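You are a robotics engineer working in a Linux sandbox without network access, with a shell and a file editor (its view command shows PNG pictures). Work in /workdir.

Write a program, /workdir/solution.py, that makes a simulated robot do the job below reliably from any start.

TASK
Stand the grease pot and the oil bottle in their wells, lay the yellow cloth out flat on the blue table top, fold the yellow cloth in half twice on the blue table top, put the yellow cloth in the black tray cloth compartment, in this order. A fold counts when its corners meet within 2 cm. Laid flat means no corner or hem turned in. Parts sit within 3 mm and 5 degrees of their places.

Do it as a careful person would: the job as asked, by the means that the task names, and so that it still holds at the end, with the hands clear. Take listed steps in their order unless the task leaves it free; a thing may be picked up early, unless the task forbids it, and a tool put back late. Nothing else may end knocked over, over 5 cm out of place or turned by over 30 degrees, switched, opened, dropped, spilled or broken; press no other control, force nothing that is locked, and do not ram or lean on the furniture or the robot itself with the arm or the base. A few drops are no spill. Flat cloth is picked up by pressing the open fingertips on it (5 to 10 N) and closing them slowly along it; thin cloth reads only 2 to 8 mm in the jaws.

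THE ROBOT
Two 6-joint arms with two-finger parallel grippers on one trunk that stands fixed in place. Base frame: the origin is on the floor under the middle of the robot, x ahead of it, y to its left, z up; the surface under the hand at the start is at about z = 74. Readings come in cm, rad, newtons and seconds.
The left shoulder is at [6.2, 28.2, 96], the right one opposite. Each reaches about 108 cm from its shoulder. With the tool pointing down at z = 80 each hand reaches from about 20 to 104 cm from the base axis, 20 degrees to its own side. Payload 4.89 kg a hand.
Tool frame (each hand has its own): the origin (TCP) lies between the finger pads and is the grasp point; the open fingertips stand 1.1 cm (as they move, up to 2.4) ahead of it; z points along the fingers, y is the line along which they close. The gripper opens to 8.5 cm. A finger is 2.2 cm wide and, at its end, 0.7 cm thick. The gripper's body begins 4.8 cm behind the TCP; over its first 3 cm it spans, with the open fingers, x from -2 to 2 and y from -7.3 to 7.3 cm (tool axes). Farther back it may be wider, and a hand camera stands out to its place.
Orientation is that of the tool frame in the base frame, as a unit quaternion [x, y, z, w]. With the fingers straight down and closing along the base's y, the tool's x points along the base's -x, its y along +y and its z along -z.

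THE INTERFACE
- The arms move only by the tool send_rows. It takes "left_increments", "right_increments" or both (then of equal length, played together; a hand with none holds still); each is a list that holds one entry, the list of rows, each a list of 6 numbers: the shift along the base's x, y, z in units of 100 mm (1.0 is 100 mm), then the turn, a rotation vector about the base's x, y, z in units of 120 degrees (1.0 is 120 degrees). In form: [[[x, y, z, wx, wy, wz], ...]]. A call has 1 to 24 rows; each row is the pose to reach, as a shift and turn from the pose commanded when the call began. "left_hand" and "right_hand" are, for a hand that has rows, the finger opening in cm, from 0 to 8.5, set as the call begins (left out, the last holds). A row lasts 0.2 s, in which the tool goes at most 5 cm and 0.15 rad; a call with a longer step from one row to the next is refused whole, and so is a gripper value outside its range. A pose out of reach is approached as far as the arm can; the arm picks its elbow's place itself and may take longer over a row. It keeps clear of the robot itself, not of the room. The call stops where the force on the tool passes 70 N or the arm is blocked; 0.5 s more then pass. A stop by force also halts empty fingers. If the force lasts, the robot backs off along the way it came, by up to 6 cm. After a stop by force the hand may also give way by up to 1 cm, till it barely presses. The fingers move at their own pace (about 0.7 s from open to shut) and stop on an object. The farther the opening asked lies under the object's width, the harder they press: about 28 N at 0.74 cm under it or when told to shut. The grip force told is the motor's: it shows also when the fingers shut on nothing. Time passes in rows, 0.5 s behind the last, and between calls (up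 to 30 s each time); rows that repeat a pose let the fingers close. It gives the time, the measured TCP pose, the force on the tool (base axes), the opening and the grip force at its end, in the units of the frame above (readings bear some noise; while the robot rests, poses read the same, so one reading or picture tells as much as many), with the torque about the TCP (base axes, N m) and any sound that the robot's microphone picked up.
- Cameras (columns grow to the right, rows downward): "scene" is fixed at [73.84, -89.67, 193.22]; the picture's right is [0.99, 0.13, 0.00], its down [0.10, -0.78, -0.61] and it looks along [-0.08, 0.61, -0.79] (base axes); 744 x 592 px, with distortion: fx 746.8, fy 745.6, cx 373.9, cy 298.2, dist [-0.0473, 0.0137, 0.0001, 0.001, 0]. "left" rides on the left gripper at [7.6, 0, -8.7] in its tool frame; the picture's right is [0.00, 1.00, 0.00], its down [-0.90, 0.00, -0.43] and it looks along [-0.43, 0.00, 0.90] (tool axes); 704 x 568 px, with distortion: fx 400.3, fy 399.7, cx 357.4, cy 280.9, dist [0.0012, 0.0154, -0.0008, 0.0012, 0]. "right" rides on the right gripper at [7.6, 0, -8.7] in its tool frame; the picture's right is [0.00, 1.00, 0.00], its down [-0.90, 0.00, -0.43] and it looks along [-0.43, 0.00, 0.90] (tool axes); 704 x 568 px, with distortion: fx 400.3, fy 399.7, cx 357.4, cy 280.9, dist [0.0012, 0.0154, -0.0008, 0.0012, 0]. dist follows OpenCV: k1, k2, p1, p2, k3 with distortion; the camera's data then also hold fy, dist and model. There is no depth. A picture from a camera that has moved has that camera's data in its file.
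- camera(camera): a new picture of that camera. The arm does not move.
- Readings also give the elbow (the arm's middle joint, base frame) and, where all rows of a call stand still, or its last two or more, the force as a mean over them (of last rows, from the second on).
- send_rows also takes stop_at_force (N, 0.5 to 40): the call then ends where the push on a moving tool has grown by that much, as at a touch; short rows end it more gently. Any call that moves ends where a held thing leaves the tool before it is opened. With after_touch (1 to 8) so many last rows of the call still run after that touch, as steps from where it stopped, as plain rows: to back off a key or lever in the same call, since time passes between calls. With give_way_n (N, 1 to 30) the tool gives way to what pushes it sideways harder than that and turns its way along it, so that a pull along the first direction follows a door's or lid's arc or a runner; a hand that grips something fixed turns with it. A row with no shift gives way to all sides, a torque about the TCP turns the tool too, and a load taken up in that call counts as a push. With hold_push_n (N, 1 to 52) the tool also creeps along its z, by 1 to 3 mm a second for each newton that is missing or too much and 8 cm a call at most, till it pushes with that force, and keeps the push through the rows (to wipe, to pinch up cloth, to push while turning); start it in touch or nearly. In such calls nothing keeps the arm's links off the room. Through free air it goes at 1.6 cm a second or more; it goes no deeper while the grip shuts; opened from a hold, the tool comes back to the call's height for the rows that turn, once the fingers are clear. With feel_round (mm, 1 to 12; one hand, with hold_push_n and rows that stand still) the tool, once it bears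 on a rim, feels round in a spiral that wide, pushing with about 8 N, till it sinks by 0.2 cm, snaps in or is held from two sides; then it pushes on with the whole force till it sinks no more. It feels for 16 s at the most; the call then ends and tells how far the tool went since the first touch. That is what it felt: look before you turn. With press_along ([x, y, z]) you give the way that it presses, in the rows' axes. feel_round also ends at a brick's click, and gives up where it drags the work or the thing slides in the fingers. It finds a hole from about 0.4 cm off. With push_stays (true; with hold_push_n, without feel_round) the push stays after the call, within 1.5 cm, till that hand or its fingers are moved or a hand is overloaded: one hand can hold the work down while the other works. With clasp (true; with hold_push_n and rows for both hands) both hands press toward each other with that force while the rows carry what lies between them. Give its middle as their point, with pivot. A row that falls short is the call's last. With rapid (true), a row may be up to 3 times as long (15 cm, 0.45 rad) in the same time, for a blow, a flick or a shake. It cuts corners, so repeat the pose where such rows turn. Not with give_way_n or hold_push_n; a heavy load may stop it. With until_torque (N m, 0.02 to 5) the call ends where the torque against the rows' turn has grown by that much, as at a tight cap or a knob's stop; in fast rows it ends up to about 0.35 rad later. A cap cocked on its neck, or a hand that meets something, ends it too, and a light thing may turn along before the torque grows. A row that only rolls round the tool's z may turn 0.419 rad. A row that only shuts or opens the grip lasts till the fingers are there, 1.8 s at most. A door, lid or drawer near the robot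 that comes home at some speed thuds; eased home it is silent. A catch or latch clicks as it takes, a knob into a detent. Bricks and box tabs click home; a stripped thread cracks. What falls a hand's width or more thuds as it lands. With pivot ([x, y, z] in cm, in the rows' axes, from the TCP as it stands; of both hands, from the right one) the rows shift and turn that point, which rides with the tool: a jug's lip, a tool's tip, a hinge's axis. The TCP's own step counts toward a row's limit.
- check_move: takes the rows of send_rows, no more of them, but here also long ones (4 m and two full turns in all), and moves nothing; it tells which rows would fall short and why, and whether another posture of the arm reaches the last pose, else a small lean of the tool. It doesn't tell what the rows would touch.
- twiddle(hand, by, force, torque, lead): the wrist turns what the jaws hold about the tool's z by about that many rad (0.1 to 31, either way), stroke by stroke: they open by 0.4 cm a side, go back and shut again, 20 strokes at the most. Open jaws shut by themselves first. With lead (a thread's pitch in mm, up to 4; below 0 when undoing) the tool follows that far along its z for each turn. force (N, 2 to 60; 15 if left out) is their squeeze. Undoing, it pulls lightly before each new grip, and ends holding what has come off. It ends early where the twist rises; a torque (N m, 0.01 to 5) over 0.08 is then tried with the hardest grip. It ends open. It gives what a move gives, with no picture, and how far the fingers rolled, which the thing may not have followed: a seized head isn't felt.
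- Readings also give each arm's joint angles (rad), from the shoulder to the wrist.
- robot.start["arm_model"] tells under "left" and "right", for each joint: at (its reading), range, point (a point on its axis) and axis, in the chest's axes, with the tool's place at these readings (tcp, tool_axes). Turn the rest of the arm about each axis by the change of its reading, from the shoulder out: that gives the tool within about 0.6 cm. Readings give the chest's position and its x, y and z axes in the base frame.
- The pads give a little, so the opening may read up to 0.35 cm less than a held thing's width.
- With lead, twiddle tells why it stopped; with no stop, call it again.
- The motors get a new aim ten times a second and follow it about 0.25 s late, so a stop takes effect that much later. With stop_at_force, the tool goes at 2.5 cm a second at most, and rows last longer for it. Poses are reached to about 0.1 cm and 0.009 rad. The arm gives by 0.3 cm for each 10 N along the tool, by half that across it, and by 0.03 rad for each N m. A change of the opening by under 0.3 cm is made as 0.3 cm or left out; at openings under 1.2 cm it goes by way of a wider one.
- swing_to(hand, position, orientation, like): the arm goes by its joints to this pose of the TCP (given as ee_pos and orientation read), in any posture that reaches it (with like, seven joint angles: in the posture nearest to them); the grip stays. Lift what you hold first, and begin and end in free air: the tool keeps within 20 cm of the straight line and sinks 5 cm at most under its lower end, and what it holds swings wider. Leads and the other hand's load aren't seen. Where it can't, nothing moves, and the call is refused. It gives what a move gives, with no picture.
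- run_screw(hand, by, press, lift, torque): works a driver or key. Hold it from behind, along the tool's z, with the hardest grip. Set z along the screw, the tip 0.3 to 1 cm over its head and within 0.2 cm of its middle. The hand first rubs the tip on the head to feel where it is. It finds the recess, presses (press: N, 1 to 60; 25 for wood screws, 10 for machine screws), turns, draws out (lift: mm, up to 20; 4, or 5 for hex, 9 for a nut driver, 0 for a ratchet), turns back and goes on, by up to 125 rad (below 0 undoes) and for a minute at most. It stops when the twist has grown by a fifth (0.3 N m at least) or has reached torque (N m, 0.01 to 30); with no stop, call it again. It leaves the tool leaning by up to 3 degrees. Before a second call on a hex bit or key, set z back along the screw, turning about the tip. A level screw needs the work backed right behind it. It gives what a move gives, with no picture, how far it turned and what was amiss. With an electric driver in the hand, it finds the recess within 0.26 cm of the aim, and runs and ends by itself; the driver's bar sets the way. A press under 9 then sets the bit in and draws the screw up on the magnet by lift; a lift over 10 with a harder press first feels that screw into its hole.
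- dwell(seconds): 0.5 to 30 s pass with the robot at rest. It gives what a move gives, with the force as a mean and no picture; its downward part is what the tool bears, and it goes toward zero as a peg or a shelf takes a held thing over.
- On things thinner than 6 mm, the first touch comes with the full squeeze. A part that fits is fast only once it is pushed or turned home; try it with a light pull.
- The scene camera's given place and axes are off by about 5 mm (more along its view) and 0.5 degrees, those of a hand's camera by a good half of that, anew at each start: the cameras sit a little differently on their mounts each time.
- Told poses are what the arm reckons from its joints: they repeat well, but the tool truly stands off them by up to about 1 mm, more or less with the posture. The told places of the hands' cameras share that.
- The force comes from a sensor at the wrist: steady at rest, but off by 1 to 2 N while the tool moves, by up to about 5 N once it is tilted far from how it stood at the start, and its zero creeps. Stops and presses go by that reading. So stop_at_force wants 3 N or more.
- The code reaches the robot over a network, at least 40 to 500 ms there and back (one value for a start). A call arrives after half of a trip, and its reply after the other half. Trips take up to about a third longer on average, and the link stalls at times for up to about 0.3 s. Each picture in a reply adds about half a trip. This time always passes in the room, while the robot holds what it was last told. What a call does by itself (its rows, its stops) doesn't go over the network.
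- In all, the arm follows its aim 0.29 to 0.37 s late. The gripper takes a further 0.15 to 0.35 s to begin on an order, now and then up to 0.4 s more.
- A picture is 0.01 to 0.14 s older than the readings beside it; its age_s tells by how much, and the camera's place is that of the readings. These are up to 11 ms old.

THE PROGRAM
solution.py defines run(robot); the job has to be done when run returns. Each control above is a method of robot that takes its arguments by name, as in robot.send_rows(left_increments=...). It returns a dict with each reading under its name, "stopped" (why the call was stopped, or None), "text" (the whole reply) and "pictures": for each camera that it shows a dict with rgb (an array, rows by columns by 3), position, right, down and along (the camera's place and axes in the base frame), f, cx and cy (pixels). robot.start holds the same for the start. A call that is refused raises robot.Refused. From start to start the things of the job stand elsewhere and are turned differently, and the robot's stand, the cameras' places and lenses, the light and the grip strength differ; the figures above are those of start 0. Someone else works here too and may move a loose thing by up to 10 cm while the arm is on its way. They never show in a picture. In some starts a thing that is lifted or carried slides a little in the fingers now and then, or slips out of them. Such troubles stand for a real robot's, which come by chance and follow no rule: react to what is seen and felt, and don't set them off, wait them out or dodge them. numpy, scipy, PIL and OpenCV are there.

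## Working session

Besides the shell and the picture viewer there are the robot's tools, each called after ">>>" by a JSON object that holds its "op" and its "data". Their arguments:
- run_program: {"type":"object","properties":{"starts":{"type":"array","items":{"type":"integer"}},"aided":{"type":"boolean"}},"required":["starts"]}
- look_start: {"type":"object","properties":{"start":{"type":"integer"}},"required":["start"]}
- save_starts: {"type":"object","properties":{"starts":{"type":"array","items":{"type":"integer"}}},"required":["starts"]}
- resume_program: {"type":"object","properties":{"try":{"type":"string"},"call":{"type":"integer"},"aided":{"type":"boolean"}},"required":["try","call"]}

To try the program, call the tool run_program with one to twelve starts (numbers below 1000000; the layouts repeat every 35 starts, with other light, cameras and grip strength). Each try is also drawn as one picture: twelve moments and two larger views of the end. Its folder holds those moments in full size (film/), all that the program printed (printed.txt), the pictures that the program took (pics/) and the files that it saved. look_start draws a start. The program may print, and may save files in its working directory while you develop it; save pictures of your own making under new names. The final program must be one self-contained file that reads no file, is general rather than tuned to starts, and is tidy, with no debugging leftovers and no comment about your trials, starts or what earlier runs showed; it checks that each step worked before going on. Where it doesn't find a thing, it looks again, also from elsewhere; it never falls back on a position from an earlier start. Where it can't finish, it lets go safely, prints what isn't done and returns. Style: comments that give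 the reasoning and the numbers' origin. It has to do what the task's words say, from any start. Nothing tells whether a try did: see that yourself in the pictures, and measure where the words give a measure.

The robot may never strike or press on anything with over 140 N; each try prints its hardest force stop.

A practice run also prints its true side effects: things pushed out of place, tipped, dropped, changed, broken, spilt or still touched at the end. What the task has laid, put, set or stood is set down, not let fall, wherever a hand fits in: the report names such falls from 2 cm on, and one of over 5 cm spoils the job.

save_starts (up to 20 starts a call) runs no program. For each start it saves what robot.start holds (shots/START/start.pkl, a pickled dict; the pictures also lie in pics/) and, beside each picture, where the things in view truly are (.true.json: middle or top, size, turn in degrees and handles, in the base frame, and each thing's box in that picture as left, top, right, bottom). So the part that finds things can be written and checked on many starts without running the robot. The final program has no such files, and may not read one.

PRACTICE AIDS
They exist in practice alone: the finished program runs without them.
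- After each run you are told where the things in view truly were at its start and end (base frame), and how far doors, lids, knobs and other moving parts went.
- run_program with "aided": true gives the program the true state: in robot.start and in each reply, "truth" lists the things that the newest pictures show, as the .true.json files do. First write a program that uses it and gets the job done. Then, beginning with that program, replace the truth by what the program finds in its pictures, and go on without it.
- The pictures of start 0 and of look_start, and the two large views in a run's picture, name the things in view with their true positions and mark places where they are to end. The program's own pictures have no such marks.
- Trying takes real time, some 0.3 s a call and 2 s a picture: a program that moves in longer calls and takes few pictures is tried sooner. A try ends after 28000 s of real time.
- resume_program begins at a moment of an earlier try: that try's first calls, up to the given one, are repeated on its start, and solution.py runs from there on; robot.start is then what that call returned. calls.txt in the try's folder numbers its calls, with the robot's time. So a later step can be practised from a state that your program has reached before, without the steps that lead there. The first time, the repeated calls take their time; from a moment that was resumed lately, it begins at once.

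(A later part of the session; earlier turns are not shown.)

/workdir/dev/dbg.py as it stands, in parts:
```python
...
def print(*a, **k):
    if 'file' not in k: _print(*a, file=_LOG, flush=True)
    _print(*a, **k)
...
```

>>> {"op": "run_program", "data": {"starts": [900,901,902,903,904,905,906,907,908,909,910,911]}}

```text
start 900: the program ran to its end; ended at 690 s after 356 calls; force stops 0; side effects: none; picture: runs/073_start900/film.png
truly, at the start (base frame, cm): grease pot middle [70.3, -22.7, 76.7], turned -179.0 degrees; oil bottle middle [68.0, 1.1, 78.2], turned -7.0 degrees; yellow cloth middle [45.7, -32.2, 76.1], its own corners [[56.3, -33.5, 74.1], [44.7, -30.7, 74.1], [42.1, -21.6, 74.9], [45.5, -44.5, 74.1]], 26% lying open; blue table top top [54.8, -31.3, 74.0], turned 90.0 degrees; black tray cloth compartment top [42.1, -7.8, 74.4], turned 90.0 degrees; black tray middle [38.8, -7.8, 75.5], turned -90.0 degrees; copper choke middle [49.5, -78.5, 75.8], turned -90.0 degrees
truly, at the end (base frame, cm): grease pot middle [27.9, -6.4, 77.1], turned -169.0 degrees; oil bottle middle [28.0, -12.2, 78.6], turned -11.0 degrees; yellow cloth middle [42.1, -7.8, 74.8], its own corners [[34.7, -15.4, 75.5], [34.6, -15.2, 75.6], [35.2, -15.3, 75.0], [35.2, -15.1, 75.2]], 26% lying open; blue table top top [54.8, -31.3, 74.0], turned 90.0 degrees; black tray cloth compartment top [42.3, -8.0, 74.4], turned 91.0 degrees; brown carton back wall middle [36.8, 48.0, 75.1], turned to 178.0 degrees (shut 90.0, open 0.0); brown carton back top flap middle [45.7, 48.0, 75.1], turned to 0.0 degrees (shut 90.0, open 0.0); order label middle [59.3, 42.0, 81.5], turned -90.0 degrees; brown carton left wall middle [36.8, 67.0, 74.8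], turned to 2.0 degrees (shut 90.0, open 0.0); brown carton left bottom flap middle [28.3, 67.0, 74.8], turned to 0.0 degrees (shut 90.0, open 0.0); brown carton front top flap middle [45.7, 64.0, 74.2], turned to 0.0 degrees (shut 90.0, open 0.0); brown carton left top flap middle [45.3, 67.0, 74.8], turned to 0.0 degrees (shut 90.0, open 0.0)
truly, parts that move: brown carton back wall turns from 90 (shut) to 0 (open) degrees: 178 at the start, 178 to 178 on the way, 178 at the end; brown carton back bottom flap turns from 90 (shut) to 0 (open) degrees: 0 at the start, 0 to 0 on the way, 0 at the end; brown carton right wall turns from 90 (shut) to 0 (open) degrees: 2 at the start, 2 to 2 on the way, 2 at the end; brown carton back top flap turns from 90 (shut) to 0 (open) degrees: 0 at the start, 0 to 0 on the way, 0 at the end; brown carton right bottom flap turns from 90 (shut) to 0 (open) degrees: -0 at the start, -0 to -0 on the way, -0 at the end; brown carton left wall turns from 90 (shut) to 0 (open) degrees: 2 at the start, 2 to 2 on the way, 2 at the end; brown carton left top flap turns from 90 (shut) to 0 (open) degrees: 0 at the start, 0 to 0 on the way, 0 at the end; brown carton right top flap turns from 90 (shut) to 0 (open) degrees: -0 at the start, -0 to -0 on the way, -0 at the end
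The job is done.

start 901: the program ran to its end; ended at 1874 s after 966 calls; force stops 0; side effects: none; picture: runs/073_start901/film.png
truly, at the start (base frame, cm): grease pot middle [64.0, -3.4, 76.7], turned -90.0 degrees; oil bottle middle [57.1, 3.0, 78.2], turned 105.0 degrees; yellow cloth middle [50.4, -14.0, 76.1], its own corners [[57.2, -21.6, 74.2], [51.0, -12.6, 74.1], [54.8, -3.5, 74.6], [39.9, -22.7, 74.2]], 27% lying open; blue table top top [54.8, -11.3, 74.0], turned 90.0 degrees; black tray cloth compartment top [42.0, 12.2, 74.4], turned 90.0 degrees; black tray middle [38.8, 12.2, 75.5], turned -90.0 degrees; copper choke middle [56.5, -58.5, 75.8], turned -90.0 degrees; thumb nut middle [64.0, -58.5, 76.3], turned -90.0 degrees; copper choke middle [49.5, -58.5, 75.8], turned -90.0 degrees; motor brush middle [56.5, -64.7, 75.7], turned -90.0 degrees; thumb nut middle [64.0, -64.5, 76.3], turned -90.0 degrees
truly, at the end (base frame, cm): grease pot middle [27.1, 14.3, 77.1], turned -86.0 degrees; oil bottle middle [27.0, 8.5, 78.6], turned 13.0 degrees; yellow cloth middle [41.2, 12.2, 74.9], its own corners [[33.7, 4.5, 75.1], [34.4, 4.9, 74.8], [34.0, 4.9, 74.5], [33.7, 4.9, 75.3]], 26% lying open; blue table top top [54.8, -11.3, 74.0], turned 90.0 degrees; black tray cloth compartment top [41.4, 12.4, 74.4], turned 89.0 degrees; red tape gun middle [40.2, 44.4, 76.9], turned 10.0 degrees; copper choke middle [49.5, -58.5, 75.8], turned -90.0 degrees; brown carton right wall middle [36.8, 65.0, 74.5], turned to 2.0 degrees (shut 90.0, open 0.0); order label middle [59.3, 62.0, 81.5], turned -90.0 degrees; brown carton back wall middle [36.8, 68.0, 75.1], turned to 178.0 degrees (shut 90.0, open 0.0); brown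 carton right bottom flap middle [28.3, 65.0, 74.5], turned to -0.0 degrees (shut 90.0, open 0.0); brown carton back bottom flap middle [27.9, 68.0, 75.1], turned to 0.0 degrees (shut 90.0, open 0.0); brush clip middle [49.5, -64.7, 75.5], turned -90.0 degrees; brown carton right top flap middle [45.3, 65.0, 74.5], turned to -0.0 degrees (shut 90.0, open 0.0); brown carton back top flap middle [45.7, 68.0, 75.1], turned to 0.0 degrees (shut 90.0, open 0.0); copper choke middle [56.5, -58.5, 75.8], turned -90.0 degrees
truly, parts that move: brown carton right wall turns from 90 (shut) to 0 (open) degrees: 2 at the start, 2 to 2 on the way, 2 at the end; brown carton back wall turns from 90 (shut) to 0 (open) degrees: 178 at the start, 178 to 178 on the way, 178 at the end; brown carton right bottom flap turns from 90 (shut) to 0 (open) degrees: -0 at the start, -0 to -0 on the way, -0 at the end; brown carton back bottom flap turns from 90 (shut) to 0 (open) degrees: 0 at the start, 0 to 0 on the way, 0 at the end; brown carton back top flap turns from 90 (shut) to 0 (open) degrees: 0 at the start, 0 to 0 on the way, 0 at the end; brown carton right top flap turns from 90 (shut) to 0 (open) degrees: -0 at the start, -0 to -0 on the way, -0 at the end
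Attempt 1 at the cloth has failed: the corners of a fold do not meet.
Attempt 2 at the cloth has failed: the corners of a fold do not meet.
The job is done.

start 902: the program ran to its end; ended at 2130 s after 1154 calls; force stops 0; side effects: none; picture: runs/073_start902/film.png
truly, at the start (base frame, cm): grease pot middle [74.4, 16.5, 76.7], turned 173.0 degrees; oil bottle middle [62.7, 6.7, 78.2], turned -133.0 degrees; yellow cloth middle [49.1, -6.1, 76.2], its own corners [[57.9, -6.6, 74.5], [48.2, -5.1, 74.1], [49.6, 1.6, 74.2], [49.2, -18.5, 74.1]], 23% lying open; blue table top top [54.8, -6.3, 74.0], turned 90.0 degrees; black tray cloth compartment top [42.0, 17.2, 74.4], turned 90.0 degrees; thumb nut middle [64.0, -53.5, 76.3], turned -90.0 degrees; copper choke middle [56.5, -53.5, 75.8], turned -90.0 degrees; thumb nut middle [64.0, -59.5, 76.3], turned -90.0 degrees; copper choke middle [49.5, -53.5, 75.8], turned -90.0 degrees; motor brush middle [56.5, -59.7, 75.7], turned -90.0 degrees; red tape gun middle [40.2, 49.4, 76.9], turned 10.0 degrees; black tray middle [38.8, 17.2, 75.5], turned -90.0 degrees; bearing cap middle [63.8, -65.5, 75.6], turned -90.0 degrees; brush clip middle [49.5, -59.7, 75.5], turned -90.0 degrees; motor parts board middle [57.0, -63.0, 75.3], turned -90.0 degrees; motor brush middle [56.5, -65.5, 75.7], turned -90.0 degrees
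truly, at the end (base frame, cm): grease pot middle [27.1, 19.5, 77.1], turned 128.0 degrees; oil bottle middle [27.0, 13.8, 78.6], turned -128.0 degrees; yellow cloth middle [41.2, 17.4, 74.8], its own corners [[33.3, 10.5, 75.8], [33.8, 10.0, 74.5], [33.8, 9.9, 74.6], [33.7, 10.0, 75.0]], 26% lying open; blue table top top [54.8, -6.3, 74.0], turned 90.0 degrees; black tray cloth compartment top [41.4, 17.6, 74.4], turned 89.0 degrees; red tape gun middle [40.2, 49.4, 76.9], turned 10.0 degrees; copper choke middle [49.5, -53.5, 75.8], turned -90.0 degrees; brush clip middle [49.5, -59.7, 75.5], turned -90.0 degrees; order label middle [59.3, 67.0, 81.5], turned -90.0 degrees; motor bearing middle [49.5, -66.0, 75.3], turned -90.0 degrees; copper choke middle [56.5, -53.5, 75.8], turned -90.0 degrees; brown carton back wall middle [36.8, 73.0, 75.1], turned to 178.0 degrees (shut 90.0, open 0.0); motor brush middle [56.5, -59.7, 75.7], turned -90.0 degrees
truly, parts that move: brown carton right wall turns from 90 (shut) to 0 (open) degrees: 2 at the start, 2 to 2 on the way, 2 at the end; brown carton right bottom flap turns from 90 (shut) to 0 (open) degrees: -0 at the start, -0 to -0 on the way, -0 at the end; brown carton back wall turns from 90 (shut) to 0 (open) degrees: 178 at the start, 178 to 178 on the way, 178 at the end
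Attempt 1 at the cloth has failed: the corners of a fold do not meet.
Attempt 2 at the cloth has failed: the cloth lies out of reach for folding.
Attempt 3 at the cloth has failed: the cloth lies out of reach for folding.
The job is done.

start 903: the program ran to its end; ended at 658 s after 380 calls; force stops 0; side effects: none; picture: runs/073_start903/film.png
truly, at the start (base frame, cm): grease pot middle [76.7, 4.1, 76.7], turned -168.0 degrees; oil bottle middle [70.0, 11.8, 78.2], turned -129.0 degrees; yellow cloth middle [55.3, -10.1, 76.2], its own corners [[63.7, -13.8, 74.6], [55.7, -8.6, 74.1], [57.7, -4.1, 75.1], [50.6, -22.1, 74.1]], 24% lying open; blue table top top [59.8, -6.3, 74.0], turned 90.0 degrees; black tray cloth compartment top [47.0, 17.2, 74.4], turned 90.0 degrees; thumb nut middle [69.0, -53.5, 76.3], turned -90.0 degrees; copper choke middle [61.5, -53.5, 75.8], turned -90.0 degrees; thumb nut middle [69.0, -59.5, 76.3], turned -90.0 degrees; copper choke middle [54.5, -53.5, 75.8], turned -90.0 degrees; motor brush middle [61.5, -59.7, 75.7], turned -90.0 degrees; black tray middle [43.8, 17.2, 75.5], turned -90.0 degrees; brush clip middle [54.5, -59.7, 75.5], turned -90.0 degrees; bearing cap middle [68.8, -65.5, 75.6], turned -90.0 degrees; motor parts board middle [62.0, -63.0, 75.3], turned -90.0 degrees; red tape gun middle [45.2, 49.4, 76.9], turned 10.0 degrees; motor brush middle [61.5, -65.5, 75.7], turned -90.0 degrees
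truly, at the end (base frame, cm): grease pot middle [32.8, 19.4, 77.1], turned -165.0 degrees; oil bottle middle [32.8, 13.7, 78.6], turned -125.0 degrees; yellow cloth middle [46.9, 17.7, 74.9], its own corners [[39.6, 10.6, 74.5], [39.7, 10.4, 75.2], [39.7, 10.1, 75.0], [40.4, 11.8, 74.6]], 26% lying open; blue table top top [59.8, -6.3, 74.0], turned 90.0 degrees; black tray cloth compartment top [47.2, 17.5, 74.4], turned 90.0 degrees; red tape gun middle [45.2, 49.4, 76.9], turned 10.0 degrees; copper choke middle [54.5, -53.5, 75.8], turned -90.0 degrees; brush clip middle [54.5, -59.7, 75.5], turned -90.0 degrees
truly, parts that move: brown carton right bottom flap turns from 90 (shut) to 0 (open) degrees: -0 at the start, -0 to -0 on the way, -0 at the end; brown carton right wall turns from 90 (shut) to 0 (open) degrees: 2 at the start, 2 to 2 on the way, 2 at the end; brown carton back bottom flap turns from 90 (shut) to 0 (open) degrees: 0 at the start, 0 to 0 on the way, 0 at the end
The job is done.

start 904: the program ran to its end; ended at 1539 s after 897 calls; force stops 0; side effects: none; picture: runs/073_start904/film.png
truly, at the start (base frame, cm): grease pot middle [62.0, 20.4, 76.7], turned -65.0 degrees; oil bottle middle [58.8, 13.2, 78.2], turned -120.0 degrees; yellow cloth middle [52.6, -1.3, 76.2], its own corners [[60.9, -5.4, 74.8], [52.6, -0.5, 74.1], [53.7, 3.9, 77.4], [47.2, -11.7, 74.1]], 25% lying open; blue table top top [54.8, -1.3, 74.0], turned 90.0 degrees; black tray cloth compartment top [42.0, 22.2, 74.4], turned 90.0 degrees; black tray middle [38.8, 22.2, 75.5], turned -90.0 degrees; thumb nut middle [64.0, -48.5, 76.3], turned -90.0 degrees; red tape gun middle [40.2, 54.4, 76.9], turned 10.0 degrees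; copper choke middle [56.5, -48.5, 75.8], turned -90.0 degrees; copper choke middle [49.5, -48.5, 75.8], turned -90.0 degrees; thumb nut middle [64.0, -54.5, 76.3], turned -90.0 degrees
truly, at the end (base frame, cm): grease pot middle [27.3, 28.0, 77.1], turned -57.0 degrees; oil bottle middle [27.7, 22.3, 78.6], turned -163.0 degrees; yellow cloth middle [41.5, 26.9, 75.1], its own corners [[34.6, 19.8, 74.8], [34.8, 19.1, 74.7], [34.4, 18.7, 74.6], [33.9, 20.5, 74.9]], 24% lying open; blue table top top [54.8, -1.3, 74.0], turned 90.0 degrees; black tray cloth compartment top [41.7, 27.2, 74.4], turned 94.0 degrees; red tape gun middle [40.2, 54.4, 76.9], turned 10.0 degrees; copper choke middle [49.5, -48.5, 75.8], turned -90.0 degrees; brush clip middle [49.5, -54.7, 75.5], turned -90.0 degrees; motor bearing middle [49.5, -61.0, 75.3], turned -90.0 degrees; copper choke middle [56.5, -48.5, 75.8], turned -90.0 degrees; motor bearing middle [49.5, -67.0, 75.3], turned -90.0 degrees; motor brush middle [56.5, -54.7, 75.7], turned -90.0 degrees
truly, parts that move: brown carton right wall turns from 90 (shut) to 0 (open) degrees: 2 at the start, 2 to 2 on the way, 2 at the end; brown carton right bottom flap turns from 90 (shut) to 0 (open) degrees: -0 at the start, -0 to -0 on the way, -0 at the end; brown carton back wall turns from 90 (shut) to 0 (open) degrees: 178 at the start, 178 to 178 on the way, 178 at the end; brown carton back top flap turns from 90 (shut) to 0 (open) degrees: 0 at the start, 0 to 0 on the way, 0 at the end
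Attempt 1 at the cloth has failed: the corners of a fold do not meet.
The job is done.

start 905: the program ran to its end; ended at 3939 s after 2340 calls; force stops 0; side effects: none; picture: runs/073_start905/film.png
truly, at the start (base frame, cm): grease pot middle [81.8, 1.1, 76.7], turned 132.0 degrees; oil bottle middle [81.0, 15.9, 78.2], turned -124.0 degrees; yellow cloth middle [70.1, -10.0, 76.1], its own corners [[79.8, -10.5, 74.2], [69.4, -8.8, 74.1], [68.1, -5.1, 75.1], [72.1, -21.7, 74.1]], 25% lying open; blue table top top [74.8, -11.3, 74.0], turned 90.0 degrees; black tray cloth compartment top [62.0, 12.2, 74.4], turned 90.0 degrees; black tray middle [58.8, 12.2, 75.5], turned -90.0 degrees; red tape gun middle [60.2, 44.4, 76.9], turned 10.0 degrees; copper choke middle [69.5, -58.5, 75.8], turned -90.0 degrees; copper choke middle [76.5, -58.5, 75.8], turned -90.0 degrees
truly, at the end (base frame, cm): grease pot middle [47.6, 14.4, 77.1], turned 127.0 degrees; oil bottle middle [47.5, 8.7, 78.6], turned -121.0 degrees; yellow cloth middle [62.2, 12.6, 75.2], its own corners [[54.5, 5.5, 75.3], [54.3, 5.6, 75.3], [55.3, 4.8, 74.5], [54.9, 7.2, 75.2]], 24% lying open; blue table top top [74.8, -11.3, 74.0], turned 90.0 degrees; black tray cloth compartment top [61.9, 12.4, 74.4], turned 89.0 degrees
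truly, parts that move: brown carton right bottom flap turns from 90 (shut) to 0 (open) degrees: -0 at the start, -0 to -0 on the way, -0 at the end; brown carton back bottom flap turns from 90 (shut) to 0 (open) degrees: 0 at the start, 0 to 0 on the way, 0 at the end
Attempt 1 at the cloth has failed: the cloth does not come to lie flat.
Attempt 2 at the cloth has failed: the corners of a fold do not meet.
Attempt 3 at the cloth has failed: the corners of a fold do not meet.
The job is done.

start 906: the program ran to its end; ended at 1086 s after 653 calls; force stops 0; side effects: none; picture: runs/073_start906/film.png
truly, at the start (base frame, cm): grease pot middle [70.6, 9.4, 76.7], turned -118.0 degrees; oil bottle middle [69.3, 31.9, 78.2], turned -76.0 degrees; yellow cloth middle [47.4, -1.1, 76.3], its own corners [[55.1, -5.9, 74.4], [48.6, 1.3, 74.1], [51.8, 5.8, 74.3], [41.6, -11.6, 74.1]], 24% lying open; blue table top top [59.8, 3.7, 74.0], turned 90.0 degrees; black tray cloth compartment top [47.0, 27.2, 74.4], turned 90.0 degrees; red tape gun middle [45.2, 59.4, 76.9], turned 10.0 degrees; black tray middle [43.8, 27.2, 75.5], turned -90.0 degrees; thumb nut middle [69.0, -43.5, 76.3], turned -90.0 degrees; copper choke middle [61.5, -43.5, 75.8], turned -90.0 degrees; copper choke middle [54.5, -43.5, 75.8], turned -90.0 degrees; order label middle [64.3, 77.0, 81.5], turned -90.0 degrees; thumb nut middle [69.0, -49.5, 76.3], turned -90.0 degrees
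truly, at the end (base frame, cm): grease pot middle [32.3, 29.9, 77.1], turned -125.0 degrees; oil bottle middle [32.2, 24.2, 78.6], turned -76.0 degrees; yellow cloth middle [46.5, 28.0, 74.9], its own corners [[38.7, 22.4, 74.8], [39.0, 20.2, 74.6], [39.2, 20.3, 74.7], [39.0, 21.4, 74.9]], 25% lying open; blue table top top [59.8, 3.7, 74.0], turned 90.0 degrees; black tray cloth compartment top [46.6, 27.9, 74.4], turned 89.0 degrees; red tape gun middle [45.2, 59.4, 76.9], turned 10.0 degrees; brush clip middle [54.5, -49.7, 75.5], turned -90.0 degrees; motor bearing middle [54.5, -56.0, 75.3], turned -90.0 degrees; copper choke middle [54.5, -43.5, 75.8], turned -90.0 degrees; motor bearing middle [54.5, -62.0, 75.3], turned -90.0 degrees
The job is done.

start 907: the program ran to its end; ended at 1679 s after 994 calls; force stops 0; side effects: none; picture: runs/073_start907/film.png
truly, at the start (base frame, cm): grease pot middle [76.8, 8.7, 76.7], turned -108.0 degrees; oil bottle middle [67.2, 22.5, 78.2], turned 153.0 degrees; yellow cloth middle [61.1, -4.9, 76.1], its own corners [[70.1, -8.5, 74.1], [60.5, -4.0, 74.1], [59.4, 6.0, 74.3], [59.7, -16.8, 74.1]], 27% lying open; blue table top top [59.8, -6.3, 74.0], turned 90.0 degrees; black tray cloth compartment top [47.0, 17.2, 74.4], turned 90.0 degrees; thumb nut middle [69.0, -53.5, 76.3], turned -90.0 degrees; copper choke middle [61.5, -53.5, 75.8], turned -90.0 degrees; copper choke middle [54.5, -53.5, 75.8], turned -90.0 degrees; black tray middle [43.8, 17.2, 75.5], turned -90.0 degrees; thumb nut middle [69.0, -59.5, 76.3], turned -90.0 degrees; motor brush middle [61.5, -59.7, 75.7], turned -90.0 degrees; brush clip middle [54.5, -59.7, 75.5], turned -90.0 degrees; red tape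 gun middle [45.2, 49.4, 76.9], turned 10.0 degrees; motor parts board middle [62.0, -63.0, 75.3], turned -90.0 degrees; motor brush middle [61.5, -65.5, 75.7], turned -90.0 degrees; bearing cap middle [68.8, -65.5, 75.6], turned -90.0 degrees
truly, at the end (base frame, cm): grease pot middle [32.7, 19.0, 77.1], turned -110.0 degrees; oil bottle middle [32.7, 13.2, 78.6], turned 157.0 degrees; yellow cloth middle [46.7, 17.1, 74.9], its own corners [[38.9, 10.1, 75.8], [39.8, 9.5, 74.5], [39.8, 9.5, 74.8], [39.7, 9.4, 74.9]], 26% lying open; blue table top top [59.8, -6.3, 74.0], turned 90.0 degrees; black tray cloth compartment top [47.1, 17.3, 74.4], turned 90.0 degrees; red tape gun middle [45.2, 49.4, 76.9], turned 10.0 degrees; copper choke middle [54.5, -53.5, 75.8], turned -90.0 degrees; brush clip middle [54.5, -59.7, 75.5], turned -90.0 degrees
truly, parts that move: brown carton right bottom flap turns from 90 (shut) to 0 (open) degrees: -0 at the start, -0 to -0 on the way, -0 at the end; brown carton right wall turns from 90 (shut) to 0 (open) degrees: 2 at the start, 2 to 2 on the way, 2 at the end; brown carton back bottom flap turns from 90 (shut) to 0 (open) degrees: 0 at the start, 0 to 0 on the way, 0 at the end
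Attempt 1 at the cloth has failed: the corners of a fold do not meet.
Attempt 2 at the cloth has failed: the cloth lies out of reach for folding.
The job is done.

start 908: the program ran to its end; ended at 1649 s after 965 calls; force stops 0; side effects: none; picture: runs/073_start908/film.png
truly, at the start (base frame, cm): grease pot middle [92.5, 10.7, 76.7], turned -43.0 degrees; oil bottle middle [92.2, 21.5, 78.2], turned 82.0 degrees; yellow cloth middle [67.7, 2.1, 76.1], its own corners [[76.9, 1.8, 74.2], [66.9, 3.4, 74.1], [64.4, 12.5, 74.1], [66.8, -10.4, 74.1]], 26% lying open; blue table top top [79.8, 3.7, 74.0], turned 90.0 degrees; black tray cloth compartment top [67.0, 27.2, 74.4], turned 90.0 degrees; black tray middle [63.8, 27.2, 75.5], turned -90.0 degrees; red tape gun middle [65.2, 59.4, 76.9], turned 10.0 degrees
truly, at the end (base frame, cm): grease pot middle [52.7, 29.1, 77.1], turned -58.0 degrees; oil bottle middle [52.7, 23.3, 78.6], turned 85.0 degrees; yellow cloth middle [66.8, 27.2, 75.0], its own corners [[59.1, 20.0, 74.6], [59.6, 21.3, 74.7], [59.5, 19.2, 75.1], [58.6, 20.9, 74.6]], 26% lying open; blue table top top [79.8, 3.7, 74.0], turned 90.0 degrees; black tray cloth compartment top [67.1, 27.3, 74.4], turned 90.0 degrees
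truly, parts that move: brown carton right wall turns from 90 (shut) to 0 (open) degrees: 2 at the start, 2 to 2 on the way, 2 at the end
Attempt 1 at the cloth has failed: the corners of a fold do not meet.
Attempt 2 at the cloth has failed: the cloth does not come to lie folded in its compartment.
The job is done.

start 909: the program ran to its end; ended at 762 s after 417 calls; force stops 0; side effects: none; picture: runs/073_start909/film.png
truly, at the start (base frame, cm): grease pot middle [66.2, 20.1, 76.7], turned -143.0 degrees; oil bottle middle [64.9, 4.7, 78.2], turned -16.0 degrees; yellow cloth middle [48.9, -12.8, 76.0], its own corners [[56.9, -17.6, 74.7], [48.9, -10.9, 74.1], [50.7, -2.3, 74.1], [39.4, -20.3, 74.1]], 25% lying open; blue table top top [59.8, -6.3, 74.0], turned 90.0 degrees; black tray cloth compartment top [47.0, 17.2, 74.4], turned 90.0 degrees; red tape gun middle [45.2, 49.4, 76.9], turned 10.0 degrees; order label middle [64.3, 67.0, 81.5], turned -90.0 degrees; label feeder middle [66.9, 67.0, 77.7], turned -90.0 degrees; black tray middle [43.8, 17.2, 75.5], turned -90.0 degrees
truly, at the end (base frame, cm): grease pot middle [32.3, 18.5, 77.1], turned -137.0 degrees; oil bottle middle [32.5, 12.8, 78.6], turned -19.0 degrees; yellow cloth middle [47.1, 16.2, 74.9], its own corners [[40.6, 7.7, 74.6], [41.1, 9.3, 75.3], [40.6, 8.0, 75.1], [40.6, 7.5, 75.0]], 26% lying open; blue table top top [59.8, -6.3, 74.0], turned 90.0 degrees; black tray cloth compartment top [46.8, 17.1, 74.4], turned 91.0 degrees; red tape gun middle [45.2, 49.4, 76.9], turned 10.0 degrees; copper choke middle [54.5, -53.5, 75.8], turned -90.0 degrees; brown carton right bottom flap middle [33.3, 70.0, 74.5], turned to -0.0 degrees (shut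 90.0, open 0.0); brush clip middle [54.5, -59.7, 75.5], turned -90.0 degrees; brown carton back bottom flap middle [32.9, 73.0, 75.1], turned to 0.0 degrees (shut 90.0, open 0.0)
truly, parts that move: brown carton right bottom flap turns from 90 (shut) to 0 (open) degrees: -0 at the start, -0 to -0 on the way, -0 at the end; brown carton right wall turns from 90 (shut) to 0 (open) degrees: 2 at the start, 2 to 2 on the way, 2 at the end; brown carton back bottom flap turns from 90 (shut) to 0 (open) degrees: 0 at the start, 0 to 0 on the way, 0 at the end
The job is done.

start 910: the program ran to its end; ended at 985 s after 600 calls; force stops 0; side effects: none; picture: runs/073_start910/film.png
truly, at the start (base frame, cm): grease pot middle [77.4, 27.9, 76.7], turned -50.0 degrees; oil bottle middle [69.3, 19.3, 78.2], turned 151.0 degrees; yellow cloth middle [59.3, -0.4, 76.1], its own corners [[68.7, -2.6, 74.4], [59.7, 1.5, 74.1], [52.6, 11.4, 75.2], [59.2, -12.0, 74.1]], 30% lying open; black tray cloth compartment top [52.0, 22.2, 74.4], turned 90.0 degrees; black tray middle [48.8, 22.2, 75.5], turned -90.0 degrees; red tape gun middle [50.2, 54.4, 76.9], turned 10.0 degrees; copper choke middle [59.5, -48.5, 75.8], turned -90.0 degrees; copper choke middle [66.5, -48.5, 75.8], turned -90.0 degrees
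truly, at the end (base frame, cm): grease pot middle [37.8, 24.1, 77.1], turned -45.0 degrees; oil bottle middle [37.8, 18.3, 78.6], turned -178.0 degrees; yellow cloth middle [51.7, 22.4, 74.8], its own corners [[44.5, 15.1, 75.0], [44.5, 15.0, 75.2], [44.8, 14.3, 75.5], [44.6, 14.9, 76.1]], 25% lying open; blue table top top [64.8, -1.3, 74.0], turned 90.0 degrees; black tray cloth compartment top [52.2, 22.5, 74.4], turned 91.0 degrees; red tape gun middle [50.2, 54.4, 76.9], turned 10.0 degrees
truly, parts that move: brown carton right top flap turns from 90 (shut) to 0 (open) degrees: -0 at the start, -0 to -0 on the way, -0 at the end; brown carton right wall turns from 90 (shut) to 0 (open) degrees: 2 at the start, 2 to 2 on the way, 2 at the end
The job is done.

start 911: the program ran to its end; ended at 1045 s after 588 calls; force stops 0; side effects: none; picture: runs/073_start911/film.png
truly, at the start (base frame, cm): grease pot middle [65.4, 21.1, 76.7], turned 43.0 degrees; oil bottle middle [62.7, 14.0, 78.2], turned -33.0 degrees; yellow cloth middle [46.7, -20.1, 76.3], its own corners [[54.6, -27.6, 74.1], [48.2, -17.4, 74.1], [51.0, -11.0, 74.1], [36.1, -27.6, 74.1]], 24% lying open; blue table top top [54.8, -11.3, 74.0], turned 90.0 degrees; black tray cloth compartment top [42.0, 12.2, 74.4], turned 90.0 degrees; order label middle [59.3, 62.0, 81.5], turned -90.0 degrees; red tape gun middle [40.2, 44.4, 76.9], turned 10.0 degrees; label feeder middle [61.9, 62.0, 77.7], turned -90.0 degrees; thumb nut middle [64.0, -58.5, 76.3], turned -90.0 degrees; copper choke middle [56.5, -58.5, 75.8], turned -90.0 degrees; copper choke middle [49.5, -58.5, 75.8], turned -90.0 degrees
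truly, at the end (base frame, cm): grease pot middle [27.7, 14.2, 77.1], turned 48.0 degrees; oil bottle middle [27.7, 8.4, 78.6], turned -29.0 degrees; yellow cloth middle [41.8, 12.4, 74.9], its own corners [[34.1, 5.3, 75.8], [34.9, 4.8, 74.7], [35.2, 4.9, 74.8], [34.4, 5.0, 74.5]], 26% lying open; blue table top top [54.8, -11.3, 74.0], turned 90.0 degrees; black tray cloth compartment top [42.1, 12.5, 74.4], turned 91.0 degrees; red tape gun middle [40.2, 44.4, 76.9], turned 10.0 degrees; copper choke middle [49.5, -58.5, 75.8], turned -90.0 degrees; order label middle [59.3, 62.0, 81.5], turned -90.0 degrees; brown carton right wall middle [36.8, 65.0, 74.5], turned to 2.0 degrees (shut 90.0, open 0.0); brown carton back wall middle [36.8, 68.0, 75.1], turned to 178.0 degrees (shut 90.0, open 0.0); brown carton right bottom flap middle [28.3, 65.0, 74.5], turned to -0.0 degrees (shut 90.0, open 0.0); brown carton back bottom flap middle [27.9, 68.0, 75.1], turned to 0.0 degrees (shut 90.0, open 0.0); brown carton right top flap middle [45.3, 65.0, 74.5], turned to -0.0 degrees (shut 90.0, open 0.0); brush clip middle [49.5, -64.7, 75.5], turned -90.0 degrees; brown carton back top flap middle [45.7, 68.0, 75.1], turned to 0.0 degrees (shut 90.0, open 0.0); copper choke middle [56.5, -58.5, 75.8], turned -90.0 degrees
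truly, parts that move: brown carton right wall turns from 90 (shut) to 0 (open) degrees: 2 at the start, 2 to 2 on the way, 2 at the end; brown carton back wall turns from 90 (shut) to 0 (open) degrees: 178 at the start, 178 to 178 on the way, 178 at the end; brown carton right bottom flap turns from 90 (shut) to 0 (open) degrees: -0 at the start, -0 to -0 on the way, -0 at the end; brown carton back bottom flap turns from 90 (shut) to 0 (open) degrees: 0 at the start, 0 to 0 on the way, 0 at the end; brown carton back top flap turns from 90 (shut) to 0 (open) degrees: 0 at the start, 0 to 0 on the way, 0 at the end; brown carton right top flap turns from 90 (shut) to 0 (open) degrees: -0 at the start, -0 to -0 on the way, -0 at the end
Attempt 1 at the cloth has failed: the corners of a fold do not meet.
The job is done.
```

```bash
cd /workdir && cp solution.py dev/solution_073.py && cat > tmp/c73.py <<'EOF'
import numpy as np, itertools
C={900:[[34.7, -15.4, 75.5], [34.6, -15.2, 75.6], [35.2, -15.3, 75.0], [35.2, -15.1, 75.2]],
901:[[33.7, 4.5, 75.1], [34.4, 4.9, 74.8], [34.0, 4.9, 74.5], [33.7, 4.9, 75.3]],
902:[[33.3, 10.5, 75.8], [33.8, 10.0, 74.5], [33.8, 9.9, 74.6], [33.7, 10.0, 75.0]],
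903:[[39.6, 10.6, 74.5], [39.7, 10.4, 75.2], [39.7, 10.1, 75.0], [40.4, 11.8, 74.6]],
904:[[34.6, 19.8, 74.8], [34.8, 19.1, 74.7], [34.4, 18.7, 74.6], [33.9, 20.5, 74.9]],
905:[[54.5, 5.5, 75.3], [54.3, 5.6, 75.3], [55.3, 4.8, 74.5], [54.9, 7.2, 75.2]],
906:[[38.7, 22.4, 74.8], [39.0, 20.2, 74.6], [39.2, 20.3, 74.7], [39.0, 21.4, 74.9]],
907:[[38.9, 10.1, 75.8], [39.8, 9.5, 74.5], [39.8, 9.5, 74.8], [39.7, 9.4, 74.9]],
908:[[59.1, 20.0, 74.6], [59.6, 21.3, 74.7], [59.5, 19.2, 75.1], [58.6, 20.9, 74.6]],
909:[[40.6, 7.7, 74.6], [41.1, 9.3, 75.3], [40.6, 8.0, 75.1], [40.6, 7.5, 75.0]],
910:[[44.5, 15.1, 75.0], [44.5, 15.0, 75.2], [44.8, 14.3, 75.5], [44.6, 14.9, 76.1]],
911:[[34.1, 5.3, 75.8], [34.9, 4.8, 74.7], [35.2, 4.9, 74.8], [34.4, 5.0, 74.5]]}
for k,c in C.items():
    c=np.array(c); print(k, round(max(np.linalg.norm(a-b) for a,b in itertools.combinations(c,2)),2), round(max(np.linalg.norm((a-b)[:2]) for a,b in itertools.combinations(c,2)),2), {f'{i}{j}':round(np.linalg.norm(c[i]-c[j]),1) for i,j in itertools.combinations(range(4),2)})
EOF
python3 tmp/c73.py; ls runs/073_start905 runs/073_start905/pics | head -20; tail -3 runs/073_start905/calls.txt; cat tools/pick.py; ls -la --time-style=full-iso runs/073_start9*/printed.txt
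```

```text
900 0.85 0.61 {'01': np.float64(0.2), '02': np.float64(0.7), '03': np.float64(0.7), '12': np.float64(0.9), '13': np.float64(0.7), '23': np.float64(0.3)}
901 0.86 0.81 {'01': np.float64(0.9), '02': np.float64(0.8), '03': np.float64(0.4), '12': np.float64(0.5), '13': np.float64(0.9), '23': np.float64(0.9)}
902 1.48 0.78 {'01': np.float64(1.5), '02': np.float64(1.4), '03': np.float64(1.0), '12': np.float64(0.1), '13': np.float64(0.5), '23': np.float64(0.4)}
903 1.88 1.84 {'01': np.float64(0.7), '02': np.float64(0.7), '03': np.float64(1.4), '12': np.float64(0.4), '13': np.float64(1.7), '23': np.float64(1.9)}
904 1.89 1.87 {'01': np.float64(0.7), '02': np.float64(1.1), '03': np.float64(1.0), '12': np.float64(0.6), '13': np.float64(1.7), '23': np.float64(1.9)}
905 2.53 2.43 {'01': np.float64(0.2), '02': np.float64(1.3), '03': np.float64(1.7), '12': np.float64(1.5), '13': np.float64(1.7), '23': np.float64(2.5)}
906 2.23 2.22 {'01': np.float64(2.2), '02': np.float64(2.2), '03': np.float64(1.0), '12': np.float64(0.2), '13': np.float64(1.2), '23': np.float64(1.1)}
907 1.69 1.08 {'01': np.float64(1.7), '02': np.float64(1.5), '03': np.float64(1.4), '12': np.float64(0.3), '13': np.float64(0.4), '23': np.float64(0.2)}
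908 2.14 2.1 {'01': np.float64(1.4), '02': np.float64(1.0), '03': np.float64(1.0), '12': np.float64(2.1), '13': np.float64(1.1), '23': np.float64(2.0)}
909 1.89 1.87 {'01': np.float64(1.8), '02': np.float64(0.6), '03': np.float64(0.4), '12': np.float64(1.4), '13': np.float64(1.9), '23': np.float64(0.5)}
910 1.12 0.85 {'01': np.float64(0.2), '02': np.float64(1.0), '03': np.float64(1.1), '12': np.float64(0.8), '13': np.float64(0.9), '23': np.float64(0.9)}
911 1.54 1.17 {'01': np.float64(1.4), '02': np.float64(1.5), '03': np.float64(1.4), '12': np.float64(0.3), '13': np.float64(0.6), '23': np.float64(0.9)}
runs/073_start905:
calls.txt
film
film.png
pics
printed.txt
solution.py

runs/073_start905/pics:
000_left.json
000_left.png
000_right.json
000_right.png
000_scene.json
000_scene.png
002_left.json
002_left.png
003_right.json
003_right.png
006_left.json
2338 3934.9 s camera
2339 3936.6 s send_rows
2340 3939.3 s send_rows
"pick.py COLS WIDTH run_start:call,call... : top views of these pictures (env SIZE, RAW), with the true corners"
exec(open('/workdir/tools/off.py').read())
cols,w=int(sys.argv[1]),int(sys.argv[2]); ims=[];lab=[]
for a in sys.argv[3:]:
    a,_,ns=a.partition(':')
    for n in ns.split(','):
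        f=glob.glob(f'/workdir/runs/{a}/p{int(n):03d}_*.pkl')[0]
        s=shot(f); t=s.truth.get('yellow cloth')
        c=np.array(t['own_corners']) if t else np.zeros((0,3)); size=float(os.environ.get('SIZE',46))
        if os.environ.get('RAW') or not t:
            im=s.rgb[:,:,::-1].copy(); P=lambda q:tuple(int(round(v)) for v in s.pixels(q))
        else:
            v=TopView(s,t['centre'][:2],size,74.3,w/size); im=img(v); P=lambda q:px(v,s.on_level(s.pixels(q),74.3)[0])
        for k,q in enumerate(c):
            cv2.circle(im,P(q),2,(0,0,255),1); cv2.putText(im,f'{k}',P(q+[-0.3,0.3,0]),0,0.35,(0,0,200),1)
        ims.append(im); lab.append(a.split('start')[-1]+' '+os.path.basename(f)[:5])
show(ims,cols,w=w,labels=lab)
-rw-r--r-- 1 agent agent  17 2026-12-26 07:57:28.806971587 +0000 runs/073_start900/printed.txt
-rw-r--r-- 1 agent agent 157 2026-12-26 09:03:12.679137933 +0000 runs/073_start901/printed.txt
-rw-r--r-- 1 agent agent 239 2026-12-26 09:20:40.239182117 +0000 runs/073_start902/printed.txt
-rw-r--r-- 1 agent agent  17 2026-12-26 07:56:15.530968496 +0000 runs/073_start903/printed.txt
-rw-r--r-- 1 agent agent  87 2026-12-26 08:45:26.871092979 +0000 runs/073_start904/printed.txt
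-rw-r--r-- 1 agent agent 229 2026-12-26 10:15:36.671321155 +0000 runs/073_start905/printed.txt
-rw-r--r-- 1 agent agent  17 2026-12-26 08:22:22.979034608 +0000 runs/073_start906/printed.txt
-rw-r--r-- 1 agent agent 163 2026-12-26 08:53:07.535112409 +0000 runs/073_start907/printed.txt
-rw-r--r-- 1 agent agent 180 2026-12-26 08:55:43.095118970 +0000 runs/073_start908/printed.txt
-rw-r--r-- 1 agent agent  17 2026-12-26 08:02:19.366983842 +0000 runs/073_start909/printed.txt
-rw-r--r-- 1 agent agent  17 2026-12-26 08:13:06.747011147 +0000 runs/073_start910/printed.txt
-rw-r--r-- 1 agent agent  87 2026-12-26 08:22:51.327035804 +0000 runs/073_start911/printed.txt
```

```bash
cd /workdir && cat tools/off.py && sed -n 1,145p dev/b_vision.py && cat runs/073_start905/pics/002_left.json | head -c 900; for s in 903 904 905 906 908 909; do echo; ls runs/073_start$s/pics/*.png | sed 's/.*\///' | sort -n | tail -14 | tr '\n' ' '; done
```

```text
"offline: the program's parts, and saved pictures as Shots"
import sys,glob,pickle,os
sys.path.insert(0,'/workdir/tools')
from pk import load
from mont import montage
for _f in ('a_core','b_vision','c_bench','d_parts','e_cloth','f_fold'):
    if os.path.exists(f'/workdir/dev/{_f}.py'): exec(compile(open(f'/workdir/dev/{_f}.py').read(),_f,'exec'))
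np.set_printoptions(precision=2,suppress=True,linewidth=200)
class _R: pass
def shot(f,mount=None):
    d=load(f); r=_R(); r.start=d['reply']; b=Body(r); h='left' if '_left_' in os.path.basename(f) else 'right'
    s=Shot(d['pic'],b.at(h),b.gap(h),np.array(d.get('mount',np.zeros(6))) if mount is None else mount); s.hand=h; s.file=f; s.pose=b.at(h)
    s.truth={t['name']:t for t in d.get('truth') or []}
    return s
def shots(g): return [shot(f) for f in sorted(glob.glob(g))]
def runs(n): return sorted(glob.glob(f'/workdir/runs/{n}_*'),key=lambda d:int(d.split('start')[-1].split('_')[0]))
def img(v): return (np.clip(v.rgb[:,:,::-1],0,1)*255*np.where(v.seen,1,0.4)[...,None]).astype(np.uint8).copy()
def px(v,xy): return tuple(int(round(t)) for t in ((np.asarray(xy)[:2]-v.origin)*v.scale)[::-1])
def show(ims,cols,w=None,labels=None): cv2.imwrite('/workdir/tmp/m.jpg',montage(ims,cols,labels=labels or ['']*len(ims),**({'w':w} if w else {})))
TRUTH={}; DEV={}
def log(*a):
    if os.environ.get('V'): print('   ',*a)
def own_offsets(*a): return ''
def nearest_own(x): return None
def cloth_truth(): return None
def bench_of(f):
    d=load(f); b=Bench(None); b.low,b.high=d['bench']['low'],d['bench']['high']; t=d['bench']['tray']; b.tray=t and Tray(t['origin'],t['turn']); return b
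def true_apart(*a): return ""


# ---------------------------------------------------------------------------
# Seeing. All measuring is done with the hands' cameras, in top views: pictures
# redrawn as they fall on a level plane of known height.
# ---------------------------------------------------------------------------

TABLE_Z = 74.0
CAMERA_AT = np.array([7.6, 0.0, -8.7])  # tool frame
SIGHT = unit([-0.21, 0.0, 0.98])        # middle of the picture's part above the fingers
HAND_TINT = (1.04, 1.02, 0.95)          # red, green and blue of the dark grey hand in the room's warm light


def viewpoint(hand, xy, height, yaw=0.0, slant=(0.0, 0.0)):
    """A pose from which the hand's camera, so high over the table, looks at xy; slant is a lean of the hand."""
    target = np.append(xy, TABLE_Z)
    outwards = unit(target[:2] - ARM_FOOT[:2] * [1, SIDE[hand]])
    for angle in np.arange(0, 0.9, 0.05):
        p = pose((0, 0), 0, yaw, slant + angle * outwards)
        tool = axes_of(p)
        ray = tool @ SIGHT
        p[:3] = target + ray * height / ray[2] - tool @ CAMERA_AT + TIP * tool[:, 2]
        if Arm(hand, p).stretch <= LONGEST - 1:
            break
    return p


class Shot:
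    """A hand camera's picture with its geometry."""

    def __init__(self, picture, hand_pose, gap, mount):
        self.rgb = np.asarray(picture["rgb"], np.uint8)
        self.told_axes = np.array([picture["right"], picture["down"], picture["along"]], float)
        self.told_place = np.array(picture["position"], float)
        self.lens = np.array([[picture["f"], 0, picture["cx"]], [0, picture["fy"], picture["cy"]], [0, 0, 1]])
        self.distortion = np.array(picture["dist"], float)
        self.remount(mount)
        self.free = self.past_fingers(hand_pose, gap)

    def cast(self):
        """The camera's colour cast, as far as it goes beyond the 4 in 100 that the colour ranges allow for."""
        hand = self.rgb[cv2.erode(1 - self.free, disc(22)) > 0].astype(float)
        tint = hand[hand.sum(1) <= np.percentile(hand.sum(1), 80)].mean(0) + 1e-3
        tint = tint / tint.mean() / HAND_TINT
        return tint / np.clip(tint, 0.96, 1.04)

    def remount(self, mount):
        """Allows for the camera's true seat: a shift and a turn in its own axes."""
        self.place = self.told_place + mount[:3] @ self.told_axes
        self.axes = cv2.Rodrigues(mount[3:])[0] @ self.told_axes

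    def pixels(self, points):
        x, y, depth = np.moveaxis((np.asarray(points) - self.place) @ self.axes.T, -1, 0)
        x, y = (np.clip(v / np.maximum(depth, 1e-3), -3, 3) for v in (x, y))
        k1, k2, p1, p2, k3 = self.distortion
        r2 = x * x + y * y
        swell = 1 + r2 * (k1 + r2 * (k2 + r2 * k3))
        bent = np.stack([x * swell + 2 * p1 * x * y + p2 * (r2 + 2 * x * x),
                         y * swell + 2 * p2 * x * y + p1 * (r2 + 2 * y * y)], axis=-1)
        return bent * self.lens.diagonal()[:2] + self.lens[:2, 2]

    def on_level(self, pixels, z):
        """Where the pixels' rays meet the height z."""
        flat = cv2.undistortPoints(np.asarray(pixels, float).reshape(-1, 1, 2), self.lens, self.distortion)[:, 0]
        rays = np.column_stack([flat, np.ones(len(flat))]) @ self.axes
        return (self.place + rays * ((z - self.place[2]) / rays[:, 2:]))[:, :2]

    def past_fingers(self, hand_pose, gap):
        """The pixels that the hand itself does not cover, from slightly generous boxes round its parts."""
        inner = gap / 2 - 0.3
        parts = [[(x, y, z) for x in (-3.9, 3.9) for y in (-4.5, 4.5) for z in (-6.0, -8)]]
        for side in (-1, 1):
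            parts.append([(x, side * y, z) for x in (-1.4, 1.4) for y in (inner, inner + 1.8) for z in (2.6 - gap / 7, -3)])
            parts.append([(x, side * y, z) for x in (-2.0, 2.0) for y, z in
                          ((inner, -2.4), (inner + 2.2, -2.0), (7.2, -6), (2.0, -6))])
        free = np.ones(self.rgb.shape[:2], np.uint8)
        for corners in parts:
            outline = self.pixels(tcp_of(hand_pose) + np.array(corners) @ axes_of(hand_pose).T)
            cv2.fillConvexPoly(free, cv2.convexHull(outline.astype(np.int32)), 0)
        return free


class TopView:
    """A square of a shot as it falls on the height z; rows run along x, columns along y."""

    def __init__(self, shot, middle, size, z, scale):
        self.shot, self.z, self.scale = shot, z, scale
        self.origin = np.asarray(middle, float) - size / 2
        steps = np.arange(int(size * scale)) / scale
        x, y = np.meshgrid(self.origin[0] + steps, self.origin[1] + steps, indexing="ij")
        where = shot.pixels(np.dstack([x, y, np.full(x.shape, z)])).astype(np.float32)
        smooth = cv2.GaussianBlur(shot.rgb.astype(np.float32) / 255, (0, 0), 0.7)
        self.rgb = cv2.remap(smooth, where, None, cv2.INTER_LINEAR, borderMode=cv2.BORDER_REPLICATE)
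        self.seen = cv2.remap(shot.free, where, None, cv2.INTER_NEAREST) > 0
        self.hue, self.colour, self.light = cv2.split(cv2.cvtColor(self.rgb, cv2.COLOR_RGB2HSV))
        self.places = np.dstack([x, y])

    def hued(self, low, high, colour, light=0.12):
        """The places whose hue lies from low to high degrees, at this saturation or more."""
        return self.seen & ((self.hue - low) % 360 < high - low) & (self.colour > colour) & (self.light > light)

    def yellow(self):
        """The cloth's colour, which pales where the picture is over-exposed."""
        return self.hued(33, 68, 0.33, 0.15) | self.hued(42, 80, 0.13, 0.85)

    def within(self, low, high):
        return np.all((self.places > low) & (self.places < high), axis=2)

    def inside(self, patch, margin):
        """The places that lie inside the patch by this margin."""
        mask = np.zeros(self.seen.shape, np.uint8)
        cv2.fillPoly(mask, [np.round((patch.outline - self.origin) * self.scale)[:, ::-1].astype(np.int32)], 1)
        return cv2.erode(mask, disc(margin * self.scale)) > 0

    def patches(self, mask, least, join=0.0):
        """The patches of mask of at least this area, largest first; gaps narrower than join are bridged."""
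        mask = mask.astype(np.uint8)
        if join:
            mask = cv2.morphologyEx(mask, cv2.MORPH_CLOSE, disc(join / 2 * self.scale))
        hidden = cv2.dilate((~self.seen).astype(np.uint8), disc(2), borderValue=1)
        found = [Patch(self, self.origin + c[:, 0, ::-1] / self.scale, not hidden[c[:, 0, 1], c[:, 0, 0]].any())
                 for c in cv2.findContours(mask, cv2.RETR_EXTERNAL, cv2.CHAIN_APPROX_NONE)[0]
                 if cv2.contourArea(c) >= least * self.scale**2]
        return sorted(found, key=lambda patch: -patch.area)


def disc(radius):
    return cv2.getStructuringElement(cv2.MORPH_ELLIPSE, (2 * int(radius) + 1,) * 2)


class Patch:
    """An outline on the level of a top view; whole tells that none of it is out of sight."""

    def __init__(self, view, outline, whole):
        self.view, self.outline, self.whole = view, outline, whole
        self.points = self.outline.astype(np.float32)
        moments = cv2.moments(self.points)
        self.area = moments["m00"]
        self.middle = np.array([moments["m10"], moments["m01"]]) / max(self.area, 1e-9)
        self.box = cv2.boxPoints(cv2.minAreaRect(self.points)).astype(float)
        self.width, self.length = sorted(dist(self.box[1], corner) for corner in self.box[[0, 2]])

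    def depth_of(self, xy):
        """How far inside the outline xy lies."""
        return cv2.pointPolygonTest(self.points, (float(xy[0]), float(xy[1])), True)
{"position": [25.61, 20.12, 135.89], "right": [-0.0006, 1.0, 0.0012], "down": [0.9018, -0.0001, 0.4321], "along": [0.4321, 0.0013, -0.9018], "f": 400.3, "cx": 357.4, "cy": 280.9, "fy": 399.7, "dist": [0.0012, 0.0154, -0.0008, 0.0012, 0], "model": "radial", "age_s": 0.113}
381_right.png 383_left.png 385_left.png 387_right.png 389_right.png 390_left.png 409_left.png 412_left.png 414_left.png 416_left.png 418_left.png 420_left.png 422_left.png 424_left.png 
917_right.png 919_left.png 921_left.png 923_right.png 925_right.png 926_left.png 946_left.png 948_left.png 950_left.png 952_left.png 954_left.png 956_left.png 958_left.png 960_left.png 
2379_right.png 2381_left.png 2383_left.png 2385_right.png 2387_right.png 2388_left.png 2405_left.png 2407_left.png 2409_left.png 2411_left.png 2413_left.png 2415_left.png 2417_left.png 2419_left.png 
661_right.png 663_left.png 665_left.png 667_right.png 669_right.png 670_left.png 689_left.png 691_left.png 693_left.png 695_left.png 697_left.png 699_left.png 701_left.png 703_left.png 
986_right.png 988_left.png 990_left.png 992_right.png 994_right.png 995_left.png 1014_left.png 1016_left.png 1018_left.png 1020_left.png 1022_left.png 1024_left.png 1026_left.png 1028_left.png 
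421_right.png 423_left.png 425_left.png 427_right.png 429_right.png 430_left.png 449_left.png 451_left.png 453_left.png 455_left.png 458_left.png 460_left.png 462_left.png 464_left.png 
```

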